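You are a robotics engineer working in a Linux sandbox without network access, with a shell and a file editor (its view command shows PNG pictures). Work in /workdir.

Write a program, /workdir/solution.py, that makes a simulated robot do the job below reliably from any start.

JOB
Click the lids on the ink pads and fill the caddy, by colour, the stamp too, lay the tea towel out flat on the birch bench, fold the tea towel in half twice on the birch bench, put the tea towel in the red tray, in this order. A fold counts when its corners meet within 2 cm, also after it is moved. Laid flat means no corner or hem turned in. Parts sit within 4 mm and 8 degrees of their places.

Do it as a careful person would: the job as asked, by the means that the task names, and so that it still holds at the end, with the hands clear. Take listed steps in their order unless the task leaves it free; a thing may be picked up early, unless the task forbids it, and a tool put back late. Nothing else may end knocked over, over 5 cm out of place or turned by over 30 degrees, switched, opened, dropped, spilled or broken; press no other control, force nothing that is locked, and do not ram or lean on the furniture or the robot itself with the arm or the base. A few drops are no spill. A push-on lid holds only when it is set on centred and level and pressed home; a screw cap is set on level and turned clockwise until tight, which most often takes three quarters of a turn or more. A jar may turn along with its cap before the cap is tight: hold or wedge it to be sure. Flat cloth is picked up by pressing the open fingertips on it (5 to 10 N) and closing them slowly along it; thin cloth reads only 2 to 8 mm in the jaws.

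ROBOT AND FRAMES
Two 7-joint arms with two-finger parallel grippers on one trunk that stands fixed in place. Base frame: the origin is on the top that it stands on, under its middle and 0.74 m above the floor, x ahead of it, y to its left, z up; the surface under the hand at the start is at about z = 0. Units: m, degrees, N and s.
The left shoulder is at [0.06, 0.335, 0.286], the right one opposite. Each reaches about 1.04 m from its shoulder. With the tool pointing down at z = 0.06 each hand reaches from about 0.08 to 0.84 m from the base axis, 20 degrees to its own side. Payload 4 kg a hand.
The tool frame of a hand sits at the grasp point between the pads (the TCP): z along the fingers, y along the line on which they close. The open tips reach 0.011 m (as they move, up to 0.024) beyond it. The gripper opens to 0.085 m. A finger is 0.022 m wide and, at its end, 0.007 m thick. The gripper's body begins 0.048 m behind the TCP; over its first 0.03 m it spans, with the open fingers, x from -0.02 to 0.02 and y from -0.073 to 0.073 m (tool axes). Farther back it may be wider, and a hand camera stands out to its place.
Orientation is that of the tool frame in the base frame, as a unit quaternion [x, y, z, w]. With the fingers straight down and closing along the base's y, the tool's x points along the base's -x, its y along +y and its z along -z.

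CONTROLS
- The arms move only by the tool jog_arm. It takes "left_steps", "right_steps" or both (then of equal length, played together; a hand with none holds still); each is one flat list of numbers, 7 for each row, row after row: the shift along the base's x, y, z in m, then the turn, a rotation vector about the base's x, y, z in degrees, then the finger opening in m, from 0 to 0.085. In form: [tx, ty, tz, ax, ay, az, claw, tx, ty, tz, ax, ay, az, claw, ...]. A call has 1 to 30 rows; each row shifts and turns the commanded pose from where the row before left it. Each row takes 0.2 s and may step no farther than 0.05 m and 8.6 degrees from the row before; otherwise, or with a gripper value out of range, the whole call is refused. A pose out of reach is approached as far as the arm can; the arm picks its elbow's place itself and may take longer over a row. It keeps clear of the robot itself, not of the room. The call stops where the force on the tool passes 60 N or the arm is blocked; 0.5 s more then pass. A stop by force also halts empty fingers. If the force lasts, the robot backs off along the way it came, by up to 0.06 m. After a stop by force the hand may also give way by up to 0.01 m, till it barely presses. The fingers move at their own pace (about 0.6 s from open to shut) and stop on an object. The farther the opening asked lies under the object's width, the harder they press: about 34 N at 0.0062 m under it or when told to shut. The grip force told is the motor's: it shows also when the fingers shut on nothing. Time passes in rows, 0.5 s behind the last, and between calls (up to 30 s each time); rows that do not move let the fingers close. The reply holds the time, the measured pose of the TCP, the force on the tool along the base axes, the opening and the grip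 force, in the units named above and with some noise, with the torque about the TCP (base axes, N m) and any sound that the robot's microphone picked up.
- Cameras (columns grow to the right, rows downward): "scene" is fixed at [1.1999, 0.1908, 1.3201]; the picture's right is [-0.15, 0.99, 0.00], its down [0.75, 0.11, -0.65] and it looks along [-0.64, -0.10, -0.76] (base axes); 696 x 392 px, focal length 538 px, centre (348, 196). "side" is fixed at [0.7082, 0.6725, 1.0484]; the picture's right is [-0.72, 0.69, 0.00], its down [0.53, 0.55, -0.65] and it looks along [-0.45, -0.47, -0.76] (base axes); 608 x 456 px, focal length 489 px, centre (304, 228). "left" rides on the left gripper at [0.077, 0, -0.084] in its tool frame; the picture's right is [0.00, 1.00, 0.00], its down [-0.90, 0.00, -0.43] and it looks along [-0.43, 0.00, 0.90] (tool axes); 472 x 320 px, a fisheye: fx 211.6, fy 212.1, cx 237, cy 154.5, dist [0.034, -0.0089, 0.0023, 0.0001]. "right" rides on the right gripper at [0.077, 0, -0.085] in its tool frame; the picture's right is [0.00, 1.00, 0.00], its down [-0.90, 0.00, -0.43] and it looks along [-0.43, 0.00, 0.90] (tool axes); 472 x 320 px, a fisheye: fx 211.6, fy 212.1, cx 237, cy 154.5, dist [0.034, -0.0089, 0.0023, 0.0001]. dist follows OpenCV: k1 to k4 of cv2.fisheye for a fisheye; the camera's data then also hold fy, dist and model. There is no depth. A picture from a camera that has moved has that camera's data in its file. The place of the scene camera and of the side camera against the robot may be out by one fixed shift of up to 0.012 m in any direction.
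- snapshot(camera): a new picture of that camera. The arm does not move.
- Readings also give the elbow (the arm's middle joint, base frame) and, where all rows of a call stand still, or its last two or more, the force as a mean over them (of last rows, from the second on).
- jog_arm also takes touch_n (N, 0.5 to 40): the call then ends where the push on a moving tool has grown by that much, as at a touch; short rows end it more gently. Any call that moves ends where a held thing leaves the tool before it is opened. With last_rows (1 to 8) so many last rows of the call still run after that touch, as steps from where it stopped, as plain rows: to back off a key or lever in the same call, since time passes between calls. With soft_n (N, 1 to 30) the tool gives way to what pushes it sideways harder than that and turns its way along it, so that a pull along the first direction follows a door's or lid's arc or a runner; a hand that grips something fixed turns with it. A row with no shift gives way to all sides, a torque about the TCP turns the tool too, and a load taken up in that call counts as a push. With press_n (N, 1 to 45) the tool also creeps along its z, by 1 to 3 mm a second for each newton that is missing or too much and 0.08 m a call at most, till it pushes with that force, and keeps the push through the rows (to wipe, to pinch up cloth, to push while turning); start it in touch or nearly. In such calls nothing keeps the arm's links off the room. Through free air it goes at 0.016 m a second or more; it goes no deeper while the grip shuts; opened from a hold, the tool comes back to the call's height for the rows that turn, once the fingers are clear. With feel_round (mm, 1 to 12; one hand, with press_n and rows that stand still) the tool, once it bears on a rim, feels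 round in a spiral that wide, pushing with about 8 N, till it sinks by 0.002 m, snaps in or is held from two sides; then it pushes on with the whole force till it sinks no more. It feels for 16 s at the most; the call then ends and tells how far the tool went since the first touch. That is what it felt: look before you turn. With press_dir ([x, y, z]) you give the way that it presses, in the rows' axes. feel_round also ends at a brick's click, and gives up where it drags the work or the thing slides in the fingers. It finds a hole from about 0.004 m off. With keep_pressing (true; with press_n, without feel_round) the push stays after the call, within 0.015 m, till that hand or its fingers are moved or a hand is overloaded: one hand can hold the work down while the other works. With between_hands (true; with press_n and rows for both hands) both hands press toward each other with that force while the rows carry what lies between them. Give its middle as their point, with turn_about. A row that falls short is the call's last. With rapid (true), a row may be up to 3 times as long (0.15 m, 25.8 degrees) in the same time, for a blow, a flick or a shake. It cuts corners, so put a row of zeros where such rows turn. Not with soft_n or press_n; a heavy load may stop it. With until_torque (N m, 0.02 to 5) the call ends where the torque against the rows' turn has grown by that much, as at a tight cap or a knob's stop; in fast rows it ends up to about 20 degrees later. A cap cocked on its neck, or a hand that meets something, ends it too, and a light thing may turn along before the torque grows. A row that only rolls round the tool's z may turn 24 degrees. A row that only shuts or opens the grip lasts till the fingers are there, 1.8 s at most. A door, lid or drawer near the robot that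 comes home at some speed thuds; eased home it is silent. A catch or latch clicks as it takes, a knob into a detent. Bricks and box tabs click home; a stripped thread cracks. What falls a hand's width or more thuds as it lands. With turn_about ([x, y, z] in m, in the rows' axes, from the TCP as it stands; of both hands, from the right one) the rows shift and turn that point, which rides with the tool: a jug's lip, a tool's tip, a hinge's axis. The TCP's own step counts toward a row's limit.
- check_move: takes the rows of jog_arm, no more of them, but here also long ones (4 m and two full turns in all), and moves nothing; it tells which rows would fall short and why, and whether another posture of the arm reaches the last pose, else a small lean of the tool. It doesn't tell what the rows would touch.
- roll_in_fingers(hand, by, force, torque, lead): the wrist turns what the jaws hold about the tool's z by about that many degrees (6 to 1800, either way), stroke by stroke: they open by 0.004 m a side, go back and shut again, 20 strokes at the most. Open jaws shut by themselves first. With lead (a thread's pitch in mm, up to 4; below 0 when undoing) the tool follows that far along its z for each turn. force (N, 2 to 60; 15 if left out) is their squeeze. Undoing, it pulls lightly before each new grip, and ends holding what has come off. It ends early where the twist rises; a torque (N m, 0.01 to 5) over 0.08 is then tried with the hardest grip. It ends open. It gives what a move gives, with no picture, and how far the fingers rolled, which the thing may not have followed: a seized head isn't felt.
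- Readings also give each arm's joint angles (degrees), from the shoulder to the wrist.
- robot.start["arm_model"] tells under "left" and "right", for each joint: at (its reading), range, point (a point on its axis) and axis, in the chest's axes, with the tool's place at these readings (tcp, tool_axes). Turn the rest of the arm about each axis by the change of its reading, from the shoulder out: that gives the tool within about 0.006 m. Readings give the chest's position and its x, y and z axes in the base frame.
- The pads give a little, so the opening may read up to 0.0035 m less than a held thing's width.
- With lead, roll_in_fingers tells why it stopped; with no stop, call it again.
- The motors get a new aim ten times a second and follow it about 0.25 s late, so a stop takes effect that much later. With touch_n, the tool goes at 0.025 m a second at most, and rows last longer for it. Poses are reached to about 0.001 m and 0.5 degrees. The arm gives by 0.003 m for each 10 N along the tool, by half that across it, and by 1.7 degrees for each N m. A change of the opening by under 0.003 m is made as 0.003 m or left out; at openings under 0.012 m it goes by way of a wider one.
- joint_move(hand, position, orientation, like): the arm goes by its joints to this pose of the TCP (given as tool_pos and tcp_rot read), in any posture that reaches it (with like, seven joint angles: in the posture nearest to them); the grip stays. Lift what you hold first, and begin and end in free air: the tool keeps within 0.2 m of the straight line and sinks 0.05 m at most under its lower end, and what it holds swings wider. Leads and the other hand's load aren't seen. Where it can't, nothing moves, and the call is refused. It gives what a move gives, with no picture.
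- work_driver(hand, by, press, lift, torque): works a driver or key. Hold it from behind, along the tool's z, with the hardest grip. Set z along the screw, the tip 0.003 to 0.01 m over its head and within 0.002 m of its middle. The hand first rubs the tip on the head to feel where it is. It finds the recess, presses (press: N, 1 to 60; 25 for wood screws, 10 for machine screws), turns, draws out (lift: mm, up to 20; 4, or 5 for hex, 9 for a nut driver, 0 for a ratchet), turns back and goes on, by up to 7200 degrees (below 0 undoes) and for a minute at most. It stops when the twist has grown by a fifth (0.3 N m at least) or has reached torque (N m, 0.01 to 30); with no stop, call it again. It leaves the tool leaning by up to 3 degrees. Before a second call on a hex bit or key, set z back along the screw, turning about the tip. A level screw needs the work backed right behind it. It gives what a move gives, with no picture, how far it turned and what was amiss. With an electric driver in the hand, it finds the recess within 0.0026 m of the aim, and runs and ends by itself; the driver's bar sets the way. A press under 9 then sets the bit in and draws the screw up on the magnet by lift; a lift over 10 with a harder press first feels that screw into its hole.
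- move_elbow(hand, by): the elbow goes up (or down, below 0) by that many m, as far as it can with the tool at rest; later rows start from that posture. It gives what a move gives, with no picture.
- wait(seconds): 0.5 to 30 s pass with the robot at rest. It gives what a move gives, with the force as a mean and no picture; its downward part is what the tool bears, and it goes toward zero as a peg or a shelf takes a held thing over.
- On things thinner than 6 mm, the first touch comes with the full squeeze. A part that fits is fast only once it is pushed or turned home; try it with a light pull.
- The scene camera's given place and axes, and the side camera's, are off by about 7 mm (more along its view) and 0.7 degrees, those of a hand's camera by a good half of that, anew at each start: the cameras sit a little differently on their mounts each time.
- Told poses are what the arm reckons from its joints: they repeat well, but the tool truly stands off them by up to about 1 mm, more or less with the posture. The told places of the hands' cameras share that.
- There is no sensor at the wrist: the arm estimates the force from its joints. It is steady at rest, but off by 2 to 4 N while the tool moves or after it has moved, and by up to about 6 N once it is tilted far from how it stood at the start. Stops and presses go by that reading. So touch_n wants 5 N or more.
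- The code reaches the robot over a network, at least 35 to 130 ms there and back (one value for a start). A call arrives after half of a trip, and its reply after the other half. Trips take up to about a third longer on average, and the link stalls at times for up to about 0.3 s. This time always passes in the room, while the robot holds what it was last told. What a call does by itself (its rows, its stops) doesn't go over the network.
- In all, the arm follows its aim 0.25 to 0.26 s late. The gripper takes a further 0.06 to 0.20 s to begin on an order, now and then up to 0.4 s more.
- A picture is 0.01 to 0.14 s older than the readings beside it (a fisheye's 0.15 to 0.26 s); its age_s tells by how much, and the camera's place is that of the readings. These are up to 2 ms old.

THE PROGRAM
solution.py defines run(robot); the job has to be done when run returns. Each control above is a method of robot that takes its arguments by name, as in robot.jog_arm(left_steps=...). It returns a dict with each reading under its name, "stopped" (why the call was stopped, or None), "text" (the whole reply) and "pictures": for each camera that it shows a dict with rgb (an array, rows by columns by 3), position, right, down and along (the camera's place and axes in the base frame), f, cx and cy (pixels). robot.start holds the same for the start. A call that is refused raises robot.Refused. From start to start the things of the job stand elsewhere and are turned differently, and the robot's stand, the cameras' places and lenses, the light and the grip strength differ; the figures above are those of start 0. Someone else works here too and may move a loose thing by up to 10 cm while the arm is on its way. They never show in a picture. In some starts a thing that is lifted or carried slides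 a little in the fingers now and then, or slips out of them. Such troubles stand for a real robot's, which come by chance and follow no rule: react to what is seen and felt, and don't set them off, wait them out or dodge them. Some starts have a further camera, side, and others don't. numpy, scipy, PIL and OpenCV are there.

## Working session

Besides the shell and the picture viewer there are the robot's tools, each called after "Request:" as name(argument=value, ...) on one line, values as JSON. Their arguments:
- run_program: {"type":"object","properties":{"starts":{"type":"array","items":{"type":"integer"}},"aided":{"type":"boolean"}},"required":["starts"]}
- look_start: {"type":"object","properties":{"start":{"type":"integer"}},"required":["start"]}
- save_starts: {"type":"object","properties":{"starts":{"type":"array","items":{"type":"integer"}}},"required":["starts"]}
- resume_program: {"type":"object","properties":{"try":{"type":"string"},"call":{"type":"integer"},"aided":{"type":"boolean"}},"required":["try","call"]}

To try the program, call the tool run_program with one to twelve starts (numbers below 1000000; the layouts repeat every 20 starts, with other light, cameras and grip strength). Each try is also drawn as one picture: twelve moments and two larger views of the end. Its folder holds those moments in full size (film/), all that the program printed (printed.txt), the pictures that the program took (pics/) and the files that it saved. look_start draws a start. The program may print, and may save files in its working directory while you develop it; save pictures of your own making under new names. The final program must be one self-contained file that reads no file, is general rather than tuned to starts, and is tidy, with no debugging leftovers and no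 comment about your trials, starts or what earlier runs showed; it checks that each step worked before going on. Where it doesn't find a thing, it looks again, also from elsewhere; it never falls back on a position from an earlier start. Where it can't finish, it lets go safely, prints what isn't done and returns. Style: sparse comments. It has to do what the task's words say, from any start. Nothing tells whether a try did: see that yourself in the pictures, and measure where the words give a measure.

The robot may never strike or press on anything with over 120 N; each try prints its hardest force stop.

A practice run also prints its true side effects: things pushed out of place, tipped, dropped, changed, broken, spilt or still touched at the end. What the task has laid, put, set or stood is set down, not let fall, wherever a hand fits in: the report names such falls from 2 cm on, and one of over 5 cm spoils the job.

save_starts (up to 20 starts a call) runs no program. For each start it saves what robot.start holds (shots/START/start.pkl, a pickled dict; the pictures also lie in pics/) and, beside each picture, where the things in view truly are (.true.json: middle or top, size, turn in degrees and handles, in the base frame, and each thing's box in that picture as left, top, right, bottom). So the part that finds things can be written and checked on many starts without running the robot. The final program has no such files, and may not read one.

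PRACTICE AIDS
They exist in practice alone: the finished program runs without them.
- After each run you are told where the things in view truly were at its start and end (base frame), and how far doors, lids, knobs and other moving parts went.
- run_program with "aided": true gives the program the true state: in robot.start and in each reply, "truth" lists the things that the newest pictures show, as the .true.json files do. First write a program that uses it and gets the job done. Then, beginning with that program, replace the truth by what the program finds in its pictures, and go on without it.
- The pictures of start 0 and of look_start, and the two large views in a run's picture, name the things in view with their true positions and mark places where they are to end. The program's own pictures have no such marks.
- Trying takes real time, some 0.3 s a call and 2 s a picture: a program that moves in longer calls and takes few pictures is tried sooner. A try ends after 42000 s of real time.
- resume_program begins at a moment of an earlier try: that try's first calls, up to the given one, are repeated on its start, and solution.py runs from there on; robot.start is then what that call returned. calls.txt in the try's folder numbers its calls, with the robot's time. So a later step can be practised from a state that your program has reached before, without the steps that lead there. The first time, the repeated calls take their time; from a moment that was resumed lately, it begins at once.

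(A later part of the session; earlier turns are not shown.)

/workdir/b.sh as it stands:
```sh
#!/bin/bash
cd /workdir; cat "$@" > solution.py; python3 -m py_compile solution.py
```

```bash
cd /workdir
cat src/e_cloth.py src/f_towel.py src/g_run.py
```

```text
# ---------------------------------------------------------------- seeing the towel

TOWEL = np.array([0.433, 0.334])


def across(v):
    return np.array([-v[1], v[0]])


def cloth_in(plan, wood, bare):
    """The cloth and its print. Light tints the wood gradually, while cloth begins with a sharp step to a cooler colour."""
    a, b = np.moveaxis(chroma(plan.rgb) - wood, -1, 0)
    warmth = cv2.medianBlur(np.float32(b + a / 2), 3)
    stars = opened((np.abs(a + 0.04) > 0.26) & bare, 2)
    plain = bare & ~grown(stars, 4)
    high, low = cv2.dilate(np.where(plain, warmth, -1), disc(5)), cv2.erode(np.where(plain, warmth, 1), disc(5))
    step, share = plain & (high - low > 0.11), (warmth - low) / np.maximum(high - low, 0.01)
    cool = opened(step & (share < 0.45) & (low < -0.08) | plain & (warmth < -0.19), 1) | stars
    warm = step & (share > 0.65) & (warmth > -0.13) | ~grown(cool, 30)
    relief = np.uint8(np.where(bare, np.clip(100 + 300 * warmth, 0, 170), 255))
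    labels = cv2.watershed(np.dstack([relief] * 3), np.int32(np.select([~bare, cool, warm], [3, 1, 2])))
    return (labels == 1) | (labels < 0) & (share < 0.5) & bare, stars


def cloth_on_bench(bench, views, z=0.003, from_x=0.0):
    """Each spot is taken from the nearest view that shows it."""
    masks, ranges = [], []
    for view in views:
        plan = Plan(view, (bench.edge - 0.26, 0.0), (0.27, 0.4), z, 0.0015)
        on_top = plan.xy[..., 0] < bench.edge - 0.007
        bare = np.uint8(plan.clear & on_top & (plan.xy[..., 0] > from_x))
        for corners, top in bench.obstacles():
            hull = np.r_[corners, view.pos[:2] + (corners - view.pos[:2]) * (view.pos[2] - z) / (view.pos[2] - top)]
            cv2.fillConvexPoly(bare, cv2.convexHull(np.int32((hull - plan.origin)[:, ::-1] / plan.step)), 0)
        masks.append(cloth_in(plan, bench.wood[view.hand], bare > 0))
        ranges.append(np.linalg.norm(plan.xy - view.pos[:2], axis=-1) + (bare == 0))
    mask, stars = np.choose(np.argmin(ranges, axis=0), masks)
    return Cloth(plan, opened(closed(mask, 2), 1), (np.min(ranges, axis=0) >= 1) & on_top, stars)


def cloth_in_tray(bench, view):
    plan = Plan(view, bench.tray.centre, 0.2, 0.01, 0.0015)
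    red = paints(plan.rgb, bench.wood[view.hand])["tray"]
    return Cloth(plan, closed(opened(~red & plan.clear & (bench.tray.depth(plan.xy) > 0.0), 2), 12), ~plan.clear)


class Cloth:
    """The towel's outline."""

    def __init__(self, plan, mask, hidden, stars=False):
        self.line = plan.largest(mask, 0.002)
        if self.line is None:
            raise Trouble("the tea towel is not in sight")
        cells = np.int32(np.round((self.line - plan.origin) / plan.step))
        self.mask = cv2.fillPoly(np.zeros(mask.shape, np.uint8), [cells[:, ::-1]], 1) > 0
        self.hem = self.line[~grown(hidden, 2)[tuple(cells.T)]]
        self.points, self.cell = plan.xy[self.mask], plan.step ** 2
        self.area = len(self.points) * self.cell
        self.box = Box(self.line)
        self.stars = [plan.origin + plan.step * line.mean(0)[::-1] for line in outlines(stars & self.mask) if len(line) > 20]

    def near(self, xy, radius):
        return self.points[np.linalg.norm(self.points - xy, axis=1) < radius]

    def tip(self, outward, around=None):
        """The point farthest that way."""
        line = self.line
        if around is not None:
            distance = np.linalg.norm(line - around, axis=1)
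            line = line[distance < distance.min() + 0.04]
        reach = line @ outward
        tip = line[reach > reach.max() - 0.003].mean(0)
        return tip + outward * (reach.max() - tip @ outward)

    def shows(self, xy):
        """Is this a true end of the cloth, rather than the end of the view?"""
        return bool(np.any(np.linalg.norm(self.hem - xy, axis=1) < 0.004))

    def corner(self, quadrant):
        """Where the hems beside that corner would meet, and how much cloth is missing there."""
        axes = self.box.axes * np.array(quadrant)[:, None]
        outward = unit(axes.sum(0))
        lines = []
        for k in (0, 1):
            for points in (self.hem, self.line)[:2 - k]:
                own = (points - self.tip(outward)) @ axes.T
                side = own[(own[:, k] > -0.11) & (own[:, k] < -0.02) & (own[:, 1 - k] > np.maximum(own[:, k], -0.04))]
                if len(side) > 18:
                    break
            else:
                raise Trouble("a corner of the tea towel is hidden")
            dx, dy, x, y = cv2.fitLine(np.float32(side * 1000), cv2.DIST_HUBER, 1.5, 0.01, 0.01).ravel()
            lines.append((-dy, dx, (dx * y - dy * x) / 1000))
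        lines = np.array(lines)
        meeting = np.linalg.lstsq(lines[:, :2], lines[:, 2], rcond=None)[0] @ axes
        missing = float(meeting @ outward)
        return self.tip(outward) + meeting * (missing > 0), missing

    def shape(self):
        """The lengths of the left, right, far and near sides, and what is missing at the worst corner."""
        corners, missing = zip(*map(self.corner, QUADRANTS))
        return np.array([norm(corners[i] - corners[k]) for i, k in ((0, 3), (1, 2), (0, 1), (3, 2))]), max(missing)

    def stars_at(self, quadrant):
        corner = self.corner(quadrant)[0]
        along = unit(self.corner(quadrant * [-1, 1])[0] - corner)
        return sorted(((star - corner) @ np.c_[along, across(along)] for star in self.stars), key=norm)

    def print_shift(self, before, quadrant):
        """The top layer's hem hardly shows on the one below, but its print does: how far that has left the corner."""
        shifts = [new - old for new in self.stars_at(quadrant) for old in before.stars_at(quadrant)[:1]]
        return min((shift for shift in shifts if norm(shift) < 0.035), key=norm, default=np.zeros(2))

    def inside(self, edge, toward, depth):
        """The point so far in from the outline, on the line from edge to toward."""
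        inward = unit(toward - edge)
        nearest = self.line[np.argmin(np.linalg.norm(self.line - edge, axis=1))]
        return edge + inward * ((nearest - edge) @ inward + depth)

    def straddle(self, tip, depth, inward=None):
        """A pinch across a tip with both fingers on the bench: its spot, the way into the cloth, its opening."""
        near = self.near(tip, 0.06) - tip
        inward = unit(near.mean(0)) if inward is None else inward
        along, aside = near @ inward, near @ across(inward)
        band = aside[along < along.min() + depth + 0.011]
        spot = tip + inward * (along.min() + depth) + across(inward) * (band.min() + band.max()) / 2
        return spot, inward, float(np.clip(np.ptp(band) + 0.012, 0.045, OPEN))


# ---------------------------------------------------------------- handling the towel

OVERHANG = 0.027            # with more, the lowest layer droops
SLANT = 50                  # of the fingers against the towel's length, in a grip by the faces
BITE = 0.024
LAYER = 0.0009              # the least that the jaws read for each layer
APART = 0.21                # upright hands any nearer meet with their cameras
ROLL = 0.0025               # the half that lands on top slides out by twice this


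def abreast(hand, span, yaw, lean, turn, xy, height, pitch, curl=0.0):
    """The pose of one of two hands that mirror each other; curl stands the left one up, away from the wall."""
    curl *= hand == "left"
    rotation = turned(UP * (turn + curl)) * turned([0, pitch - curl / 4, 0]) * down(SIDE[hand] * yaw, lean - curl)
    return tip_pose(xy + heading(turn + 90) * SIDE[hand] * span / 2, height, rotation)


class TowelJob:
    def __init__(self, arms, bench):
        if bench.edge is None or bench.tray is None:
            raise Trouble("the bench's edge or the red tray is not in sight")
        self.arms, self.bench = arms, bench
        self.holding = set()
        self.tried = []

    def spot(self, back, aside=0.0):
        """So far from the bench's front edge and from the middle of the bare lane."""
        low, high = self.bench.lane()
        spare = max((high - low - TOWEL[1]) / 2 - 0.03, 0.0)
        return np.array([self.bench.edge - 0.01 - back, np.clip(0.0, (low + high) / 2 - spare, (low + high) / 2 + spare) + aside])

    # Looking

    def see(self, *stations, z=0.003):
        views = []
        for poses in stations:
            self.arms.go({h: [pose] for h, pose in poses.items()}, settle=1)
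            views += [self.arms.look(h) for h in poses]
        return cloth_on_bench(self.bench, views, z)

    def overview(self, *centres, height=0.38, z=0.003):
        return self.see(*[{h: lens_pose(centre + [0, SIDE[h] * 0.1], height, down(SIDE[h] * 90, 12)) for h in HANDS}
                          for centre in centres or [self.spot(0.235)]], z=z)

    def close_look(self, aside=0.0):
        self.arms.claw = dict.fromkeys(HANDS, 0.0)
        return self.overview(self.spot(0.34, aside), self.spot(0.1, aside), height=0.23)

    def find_edge(self):
        arms = self.arms
        arms.claw = dict.fromkeys(HANDS, OPEN)
        arms.go({h: [lens_pose(self.spot(0.06, SIDE[h] * 0.12), 0.3, down(SIDE[h] * 20, 20))] for h in HANDS}, settle=1)
        self.bench.sharpen_edge([arms.look(h) for h in HANDS])

    def find_tray(self):
        """Take the tray's place anew; returns the view of it."""
        self.arms.claw["left"] = OPEN
        for height in (0.36, 0.42, 0.5):
            above = lens_pose(self.bench.tray.centre, height, down(0, 10))
            self.arms.go({"left": [above], "right": [self.aside("right")]}, settle=1)
            view, before = self.arms.look("left"), self.bench.tray
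            if self.bench.see_tray("left", view) and norm(self.bench.tray.centre - before.centre) < 0.02:
                return view
        raise Trouble("the red tray is not in sight")

    def corner_height(self, cloth):
        """Of the far left corner, which ends on top: a low look along the diagonal shifts it outward."""
        outward = unit(cloth.box.axes.sum(0))
        tip = cloth.tip(outward)
        self.arms.claw["left"] = OPEN
        self.arms.go({"right": [self.aside("right")]})
        low = self.see({"left": lens_pose(tip - 0.22 * outward, 0.14, down(bearing(outward), -25))}, z=0.0)
        shift = (low.tip(outward, tip) - tip) @ outward
        self.arms.shift("left", UP * 0.1)
        return 0.14 * shift / (0.22 + shift)

    def aside(self, hand):
        return tip_pose(self.spot(0.13, SIDE[hand] * 0.38), 0.22, down(SIDE[hand] * 45))

    # Handling

    def carry(self, paths, **options):
        """Move, and notice if the cloth has left a hand."""
        reply = self.arms.go(paths, **options)
        lost = {h for h in self.holding if self.arms.gap(h) < 0.0007}
        self.holding -= lost
        if lost:
            raise Trouble("the tea towel is not in the fingers")
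        goals = {h: p + (self.arms.rot(h) if r is None else r).apply(UP * TIP) for h, (*_, (p, r)) in paths.items()}
        if "touch_n" not in options and (reply["stopped"] or any(norm(self.tips(h) - goals[h]) > 0.025 for h in paths)):
            raise Trouble("a hand did not get to its place")

    def sweep(self, stops, span, yaw, lean=0.0, turn=0.0, **options):
        self.carry({h: [abreast(h, span, yaw, lean, turn, *stop) for stop in stops] for h in HANDS}, **options)

    def pinch(self, grips, top=0.006):
        """grips: hand -> spot, rotation, opening."""
        arms = self.arms
        for hand, (_, _, opening) in grips.items():
            arms.claw[hand] = opening
        for height, speed in ((top + 0.065, 0.22), (top, 0.08)):
            self.carry({h: [tip_pose(spot, height, rotation)] for h, (spot, rotation, _) in grips.items()}, speed=speed)
        arms.rows({h: [np.r_[np.zeros(6), arms.claw[h]]] * 5 + [np.zeros(7)] * 2 for h in grips}, press_n=7)
        arms.claw.update(dict.fromkeys(grips, 0.0))
        if any(arms.now[h + "_grasp_force"] < 15 for h in grips):
            arms.wait(0.5)
        self.holding |= set(grips)
        self.carry({h: [(arms.aim[h][0] + UP * 0.03, None)] for h in grips})

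    def pinch_tips(self, cloth, tips, depth):
        grips = {}
        for hand, tip in tips.items():
            spot, inward, opening = cloth.straddle(tip, depth)
            way = -1 if abs(wrist_roll(hand, at(spot, TIP), down(bearing(-inward)))) < 155 else 1
            grips[hand] = spot, down(bearing(way * inward)), opening
        self.pinch(grips)

    def release(self, hands, opening=0.04, away=(0.0, 0.0)):
        self.arms.grip(hands, opening)
        self.holding -= set(hands)
        self.arms.follow({h: [(self.arms.aim[h][0] + at(away, z), None) for z in (0.02, 0.07)] for h in hands}, speed=0.12)

    def tips(self, hand):
        return self.arms.pos(hand) + self.arms.rot(hand).apply(UP * TIP)

    def span(self):
        return norm(self.tips("left") - self.tips("right"))

    def stretch(self, most):
        """Draw the hands apart till the cloth between them is taut."""
        step = unit(self.tips("left") - self.tips("right")) * (most - self.span()) / 2
        self.carry({h: [(self.arms.aim[h][0] + SIDE[h] * step, None)] for h in HANDS}, touch_n=5, speed=0.025)
        return self.span()

    def put_down(self):
        """Get both hands up and free, with the towel on the bench."""
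        arms, hands = self.arms, sorted(self.holding)
        arms.go({h: [(arms.aim[h][0] + UP * max(0.0, 0.14 - self.tips(h)[2]), None)] for h in HANDS}, speed=0.12)
        if hands:
            half = np.clip(self.span() / 2, 0.055, 0.09) * (len(hands) - 1)
            arms.go({h: [tip_pose(self.spot(0.22, SIDE[h] * half), z, down(SIDE[h] * 90, 40)) if h in hands else self.aside(h)
                         for z in (0.4, 0.05)] for h in HANDS}, speed=0.18)
            self.release(hands)

    # Spreading

    def take_from_tray(self):
        points, tray = cloth_in_tray(self.bench, self.find_tray()).points, self.bench.tray
        points = points[tray.depth(points) > 0.05]
        if len(points) < 300:
            raise Trouble("the tea towel is not in the tray")
        self.pinch({"left": (points.mean(0), down(bearing(tray.axes[1])), 0.05)}, 0.012)
        self.carry({"left": [tip_pose(self.spot(0.17, 0.17), 0.42, down(120))]})
        return "left"

    def take_heap(self):
        with contextlib.suppress(Trouble):
            return self.take_from_tray()
        cloth = self.overview()

        def merit(tip):
            spot, inward, opening = cloth.straddle(tip, 0.022)
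            fingers = spot + np.outer([-0.5, 0.5], across(inward)) * opening
            room = [0.01 - Box(corners).depth(fingers).max() for corners, _ in self.bench.obstacles()]
            room += [norm(tip - SHOULDER[h][:2]) - 0.2 for h in HANDS] + [norm(tip - p) for p in self.tried[-2:]]
            room = min(*room, self.bench.edge + 0.01 - tip[0], tip[0] - 0.08, 0.04)
            return 3 * room + 0.1 * norm(tip - cloth.points.mean(0)) - np.sqrt(len(cloth.near(tip, 0.07)) * cloth.cell)
< truncated lines 299-342 >
...older)
                span = min(self.span(), 0.4)
                lean = 35 * (span < APART + 0.04)
                self.sweep([(self.spot(0.2), 0.22, 0)], span, 90, lean, SIDE[holder] * 35)
                self.sweep([(self.spot(0.15, 0.03), 0.3, 0)], span, 90, lean)
                if self.stretch(0.525) > 0.5 - 0.006 * turn:
                    return
                if self.span() > 0.28:
                    self.carry({h: [tip_pose(self.spot(back, SIDE[h] * y), z, down(SIDE[h] * 120))]
                                for h, back, y, z in ((taker, 0.17, 0.04, 0.36), (holder, 0.25, 0.16, 0.2))})
                self.release([holder], 0.06, [0, SIDE[holder] * 0.04])
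            except Trouble as trouble:
                print(f"Trying again: {trouble}.")
                if len(self.holding) > 1 or turn % 2:
                    self.put_down()
        raise Trouble("two opposite corners of the tea towel were not found")

    def take_short_hem(self):
        """Trail the two hanging corners; the one that sticks out most ends the short hem of the nearer hand."""
        span = self.span() - 0.012
        self.sweep([(self.spot(0.35), 0.27, 0)], span, 90)
        self.sweep([(self.spot(0.16), 0.11, 10), (self.spot(0.065), 0.075, 20)], span, 90, 30, settle=1)
        tip = cloth_on_bench(self.bench, [self.arms.look(h) for h in HANDS]).tip(heading(180))
        kept, free = sorted(HANDS, key=lambda h: norm(self.tips(h)[:2] - tip))
        self.carry({free: [tip_pose(self.spot(0.08, SIDE[free] * 0.2), 0.05, down(SIDE[free] * 90))],
                    kept: [tip_pose(self.tips(kept)[:2] - [0.01, 0], 0.06, down(SIDE[kept] * 90))]})
        self.release([free], 0.06)
        for depth in (0.016, 0.022):
            self.arms.claw[free] = OPEN
            cloth = self.see({free: lens_pose(tip, 0.27, down(SIDE[free] * 170, 15))})
            tip = cloth.tip(heading(180), tip)
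            with contextlib.suppress(Trouble):
                return self.pinch_tips(cloth, {free: tip}, depth)
        raise Trouble("the tea towel's next corner is not in the fingers")

    def lay_out(self):
        """Held by a short hem: let it hang and draw it in over the bench's edge."""
        self.sweep([(self.spot(0.17), 0.22, 0), (self.spot(0.13), 0.44, 0)], 0.22, 135)
        span = self.stretch(TOWEL[1] + 0.005)
        if not -0.11 < span - TOWEL[1] < 0.0:
            raise Trouble("the hands do not hold a short hem")
        self.sweep([(self.spot(back), z, pitch) for back, z, pitch in (
            (-0.045, 0.43, -20), (-0.045, 0.31, -10), (0.255, 0.06, 0), (0.43, 0.016, 15))], span - 0.006, 135)
        self.release(HANDS)
        return self.overview()

    def hang_over_edge(self, span):
        self.sweep([(self.spot(back), z, 0) for back, z in ((0.14, 0.45), (-0.045, 0.45), (-0.045, 0.31))], span, 90, SLANT - 5, speed=0.18)

    def turn_over(self, cloth):
        """Pinched corners stay creased: lay it out again by the faces of its far corners, and stroke those flat."""
        span, _ = self.take_far_end(cloth, 1)
        self.hang_over_edge(span)
        self.carry({h: [abreast(h, span, 70, 25, 0, self.spot(0.255), 0.07, 0), abreast(h, span, 45, 0, 0, self.spot(0.41), 0.02, 15)]
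                    for h in HANDS})
        self.arms.grip(HANDS, 0.02)
        self.holding = set()
        self.carry({h: [abreast(h, span + wider, 45, 0, 0, self.spot(back), z, 15) for back, wider, z in (
            (0.42, 0.02, 0.007), (0.442, 0.07, 0.007), (0.43, 0.07, 0.07))] for h in HANDS}, speed=0.08)
        return self.overview()

    def stroke(self, hand, corner, outward):
        """The path of shut fingertips that skim outward over a corner."""
        yaw = min((bearing(outward) + k for k in (0, 90, 180, 270)), key=lambda y: abs(wrap(y - SIDE[hand] * 120)))
        ground = max(self.bench.ground(corner + outward * along, 0.015) for along in (-0.05, -0.02, 0.008))
        path = []
        for along, z in ((-0.055, 0.05), (-0.05, 0.004), (0.008, 0.0035), (0.008, 0.05)):
            rotation = eased(hand, *tip_pose(corner + outward * along, z, down(yaw)))[1]
            path.append(tip_pose(corner + outward * along, ground + z + np.abs(rotation.as_matrix()[2, :2]) @ [0.011, 0.007], rotation))
        return path

    def smooth(self, cloth):
        """Brush down the corners that stand up or curl in."""
        if cloth.area < 0.65 * TOWEL.prod() or np.any(2 * cloth.box.half > TOWEL + 0.06) or abs(bearing(cloth.box.axes[0])) > 25:
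            raise Trouble("the tea towel does not lie open")
        self.arms.claw = dict.fromkeys(HANDS, 0.0)
        for way in (1, -1):
            paths = {h: self.stroke(h, cloth.corner([way, SIDE[h]])[0], unit([way, SIDE[h]] @ cloth.box.axes)) for h in HANDS}
            together = (paths["left"][1][0] - paths["right"][1][0])[1] > APART
            for hands in [HANDS] if together else [["left"], ["right"]]:
                self.carry({h: [paths[h][0] if h in hands else self.aside(h)] for h in HANDS})
                self.carry({h: paths[h][1:] for h in hands}, speed=0.07)
        return self.close_look()

    def spread(self):
        self.take_diagonal()
        self.take_short_hem()
        cloth = self.smooth(self.lay_out())
        for allowance in (0.0, 0.001, 0.002, 0.003, 0.003):
            sides, missing = cloth.shape()
            short = np.repeat(TOWEL, 2) - sides
            flat = cloth.area > 0.975 * TOWEL.prod() and missing < 0.005 + allowance and short.max() < 0.009 + allowance
            if flat and self.corner_height(cloth) < 0.005 + allowance:
                return cloth
            if short[2:].min() > 0.016:
                raise Trouble("a long hem of the tea towel is turned in")
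            cloth = self.smooth(self.turn_over(cloth))
        raise Trouble("the tea towel does not lie flat")

    # Folding

    def check_fold(self, cloth, size, allowance):
        """Layers that miss each other make the outline too large or notch its corners."""
        sides, missing = cloth.shape()
        excess = sides - np.repeat(size, 2)
        if np.any(excess > np.repeat(allowance, 2)) or excess.min() < -0.02 or missing > 0.011 or cloth.area < 0.92 * size.prod():
            raise Trouble("the corners of the tea towel do not meet")
        return cloth

    def fold_once(self, cloth):
        """Lift it by the middles of the short hems, so that the halves hang together, and lay it on its side."""
        corners = np.array([cloth.corner(q)[0] for q in QUADRANTS])
        near, far = (pair.mean(0) + cloth.box.axes[1] * ROLL for pair in (corners[2:], corners[:2]))
        self.pinch({"left": (cloth.inside(near, far, 0.014), down(bearing(near - far)), 0.045),
                    "right": (cloth.inside(far, near, 0.014), down(bearing(far - near)), 0.045)})
        span, drop = self.span(), TOWEL[1] / 2
        self.carry({h: [(self.arms.aim[h][0] + UP * drop, None)] for h in HANDS}, speed=0.15)
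        self.sweep([(self.spot(0.235, y), z, 0) for y, z in (
            (0.16, drop), (0.11, drop - 0.035), (0.04, drop - 0.055), (-0.04, 0.4 * drop), (-0.1, 0.012))], span, 90, turn=90, speed=0.13)
        self.release(HANDS, 0.025, [0, -0.035])
        folded = self.check_fold(self.close_look(-0.025), TOWEL / [1, 2], [0.016, 0.006])
        if any(np.any(np.abs(folded.print_shift(cloth, q)) > [0.014, 0.009]) for q in QUADRANTS[[0, 3]]):
            raise Trouble("the upper half of the tea towel falls short of the lower")
        return folded

    def slide_out(self, cloth):
        """Press on the far end and slide it a little over the bench's edge; tells the y of its corners."""
        arms = self.arms
        left, right = (cloth.corner(q)[0] for q in QUADRANTS[:2])
        middle, width, turn = (left + right) / 2, norm(left - right), bearing(left - right) - 90
        if width < 0.14 or abs(turn) > 35 or middle[0] < self.bench.edge - 0.22:
            raise Trouble("the tea towel's far end does not face the bench's edge")
        low, high = self.bench.lane()
        span = width - 2 * max(0.018, low + 0.018 - right[1], left[1] - high + 0.03)
        goal = np.array([self.bench.edge + OVERHANG - 0.04, min(middle[1], high - 0.04 - width / 2)])
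        arms.claw = dict.fromkeys(HANDS, 0.0)
        self.sweep([(middle - heading(turn) * 0.04, z, 0) for z in (0.06, 0.012)], span, 270, -12, turn)
        steps = {h: (goal + [0, SIDE[h] * span / 2] - self.tips(h)[:2]) / 14 for h in HANDS}
        arms.rows({h: [np.zeros(7)] * 9 + [np.r_[steps[h], np.zeros(5)]] * 14 for h in HANDS}, press_n=9)
        self.carry({h: [(arms.aim[h][0] + UP * 0.06, None)] for h in HANDS})
        return {h: goal[1] + SIDE[h] * width / 2 for h in HANDS}

    def take_far_end(self, cloth, layers):
        """Clamp both far corners by their faces; tells the span and how much cloth lies beyond the fingertips."""
        arms, sides = self.arms, self.slide_out(cloth)

        def pose(hand, x, y, z, gap=OPEN):
            rotation = turned([0, 52, 0]) * down(SIDE[hand] * 90, SLANT)
            lower_tip = rotation.apply([0, -SIDE[hand] * gap / 2, finger_reach(gap)])
            return np.array([self.bench.edge + x, sides[hand] + SIDE[hand] * (y - BITE), z]) - lower_tip, rotation

        arms.claw = dict.fromkeys(HANDS, OPEN)
        self.carry({h: [pose(h, 0.028, 0.05, 0.05)] for h in HANDS})
        self.carry({h: [pose(h, 0.025, 0.05, -0.036), pose(h, 0.012, 0.04, -0.036)] for h in HANDS}, speed=0.1)
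        for out in (0.012, 0.015, 0.019):
            self.carry({h: [pose(h, out, 0, -0.036)] for h in HANDS}, speed=0.08, settle=1)
            if not arms.follow({h: [pose(h, out, 0, 0.007)] for h in HANDS}, touch_n=8, speed=0.025)["stopped"]:
                break
        else:
            self.carry({h: [pose(h, 0.06, 0.05, z) for z in (-0.036, 0.1)] for h in HANDS}, speed=0.1)
            raise Trouble("the fingers do not get past the bench's edge")
        gaps = np.linspace(OPEN, 0, 8)
        ways = {h: np.diff([pose(h, out, 0, 0.007, gap)[0] for gap in [*gaps, 0, 0, 0]], axis=0) for h in HANDS}
        arms.rows({h: [np.r_[step, 0, 0, 0, gap] for step, gap in zip(ways[h], [*gaps, 0, 0])] for h in HANDS})
        arms.claw = dict.fromkeys(HANDS, 0.0)
        self.holding = set(HANDS)
        if not all(layers * LAYER <= arms.gap(h) < 0.014 for h in HANDS):
            self.slip_off()
            raise Trouble("not all layers of the tea towel are in the fingers")
        span, start = self.span(), (self.tips("left") + self.tips("right"))[:2] / 2
        self.sweep([(start - [0.05, 0], 0.14, 30), (start - [0.1, 0], 0.27, 10)], span, 90, SLANT, speed=0.15)
        loose = 0.0005 * (layers > 1 and arms.now["left_grasp_force"] < 20)
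        if arms.gap("left") < layers * LAYER + loose or arms.gap("right") < 0.8 * layers * LAYER:
            raise Trouble("a layer of the tea towel has slipped out of the fingers")
        return span, OVERHANG - out

    def slip_off(self):
        """Draw the fingers out of a grip by the faces."""
        arms = self.arms
        arms.grip(HANDS, max(map(arms.gap, HANDS)) + 0.012)
        self.holding = set()
        arms.go({h: [(arms.aim[h][0] - arms.rot(h).apply(UP * back) + UP * z, None) for back, z in ((0.037, 0.0), (0.05, 0.04))]
                 for h in HANDS}, speed=0.08)

    def fold_again(self, cloth):
        """Hang it by the far end, draw the lower half in over the edge and bring the held end back onto the other."""
        span, free = self.take_far_end(cloth, 2)
        for allowance in (0.0, 0.002, 0.004):
            self.hang_over_edge(span)
            self.sweep([(self.spot(back), z, 0) for back, z in ((0.335, 0.27), (0.32, 0.2), (0.275, 0.13))],
                       span, 90, SLANT - 5, speed=0.18, settle=1)
            lower = cloth_on_bench(self.bench, [self.arms.look(h) for h in HANDS], 0.004, self.tips("left")[0] + 0.02)
            (left, notch), (right, _) = map(lower.corner, QUADRANTS[:2])
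            if abs(norm(left - right) - TOWEL[1] / 2) < 0.006 + allowance and notch < 0.006 + allowance and left[0] < self.bench.edge - 0.015:
                break
        else:
            raise Trouble("the layers of the tea towel have shifted")
        turn = bearing(left - right) - 90
        goal = (left + right) / 2 - heading(turn) * (free + 0.001) + heading(turn + 90) * 0.005
        self.sweep([(goal - heading(turn) * 0.03, 0.07, 35), (goal, 0.026, 45)], span, 90, SLANT, turn, speed=0.08)
        self.slip_off()
        return self.check_fold(self.overview(goal - [0.09, 0], height=0.26, z=0.006), TOWEL / 2, [0.014, 0.012])

    def put_in_tray(self, cloth):
        tray, length = self.bench.tray, TOWEL[0] / 2
        (span, _), turn = self.take_far_end(cloth, 4), 0.85 * bearing(tray.axes[0])
        self.sweep([(tray.centre + heading(turn) * x, *rest) for x, *rest in (
            (-0.11, length + 0.06, 0, 10), (-0.115, length + 0.005, 0, 10), (-0.05, 0.8 * length, 15, 12),
            (0.035, 0.5 * length, 35, 25), (0.072, 0.06, 40, 35))], span, 90, SLANT - 5, turn, speed=0.15)
        self.slip_off()
        cloth = cloth_in_tray(self.bench, self.find_tray())
        excess = np.sort(2 * cloth.box.half)[::-1] - TOWEL / 2
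        if np.any(np.abs(excess) > [0.013, 0.015]) or cloth.corner(QUADRANTS[0])[1] > 0.012 or self.bench.tray.depth(cloth.line).min() < 0.002:
            raise Trouble("the tea towel does not lie folded in the tray")

    # The job

    def run(self):
        self.find_edge()
        for attempt in range(12):
            try:
                folded = self.fold_again(self.fold_once(self.spread()))
                if self.corner_height(folded) > 0.015 + 0.003 * attempt:
                    raise Trouble("the top corner of the tea towel stands up")
                self.find_tray()
                self.put_in_tray(folded)
                return
            except Trouble as trouble:
                print(f"Starting on the tea towel again: {trouble}.")
                self.put_down()
        raise Trouble("the tea towel would not stay folded")


# ---------------------------------------------------------------- the whole job

def run(robot):
    arms, job = Arms(robot), None
    undone = "the caddy is not filled and the tea towel is not spread, folded or in the tray"
    try:
        bench = Bench(arms)
        ink = job = InkJob(arms, bench)
        ink.calibrate()
        ink.find_wells()
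        ink.run()
        undone = "the tea towel is not folded in the tray"
        job = TowelJob(arms, bench)
        job.run()
        undone, job = "the caddy is no longer full", ink
        bench.park(OTHER[ink.hand])
        ink.run()
        bench.park(ink.hand)
        print("The caddy is filled and the tea towel lies folded in the tray.")
    except Exception as trouble:
        print(f"Not done: {undone} ({trouble}).")
        if job is not None:
            with contextlib.suppress(Trouble):
                job.put_down()
```

```bash
cd /workdir && ./b.sh src/*.py && cp solution.py exp/final_074.py && wc -l solution.py && grep -n 'log(\|truth\|open(' solution.py | grep -v np.log; awk 'length>135' solution.py | wc -l; df -h /workdir | tail -1
```

```text
1877 solution.py
6
/dev/vda        252G  9.3G   72G  12% /
```

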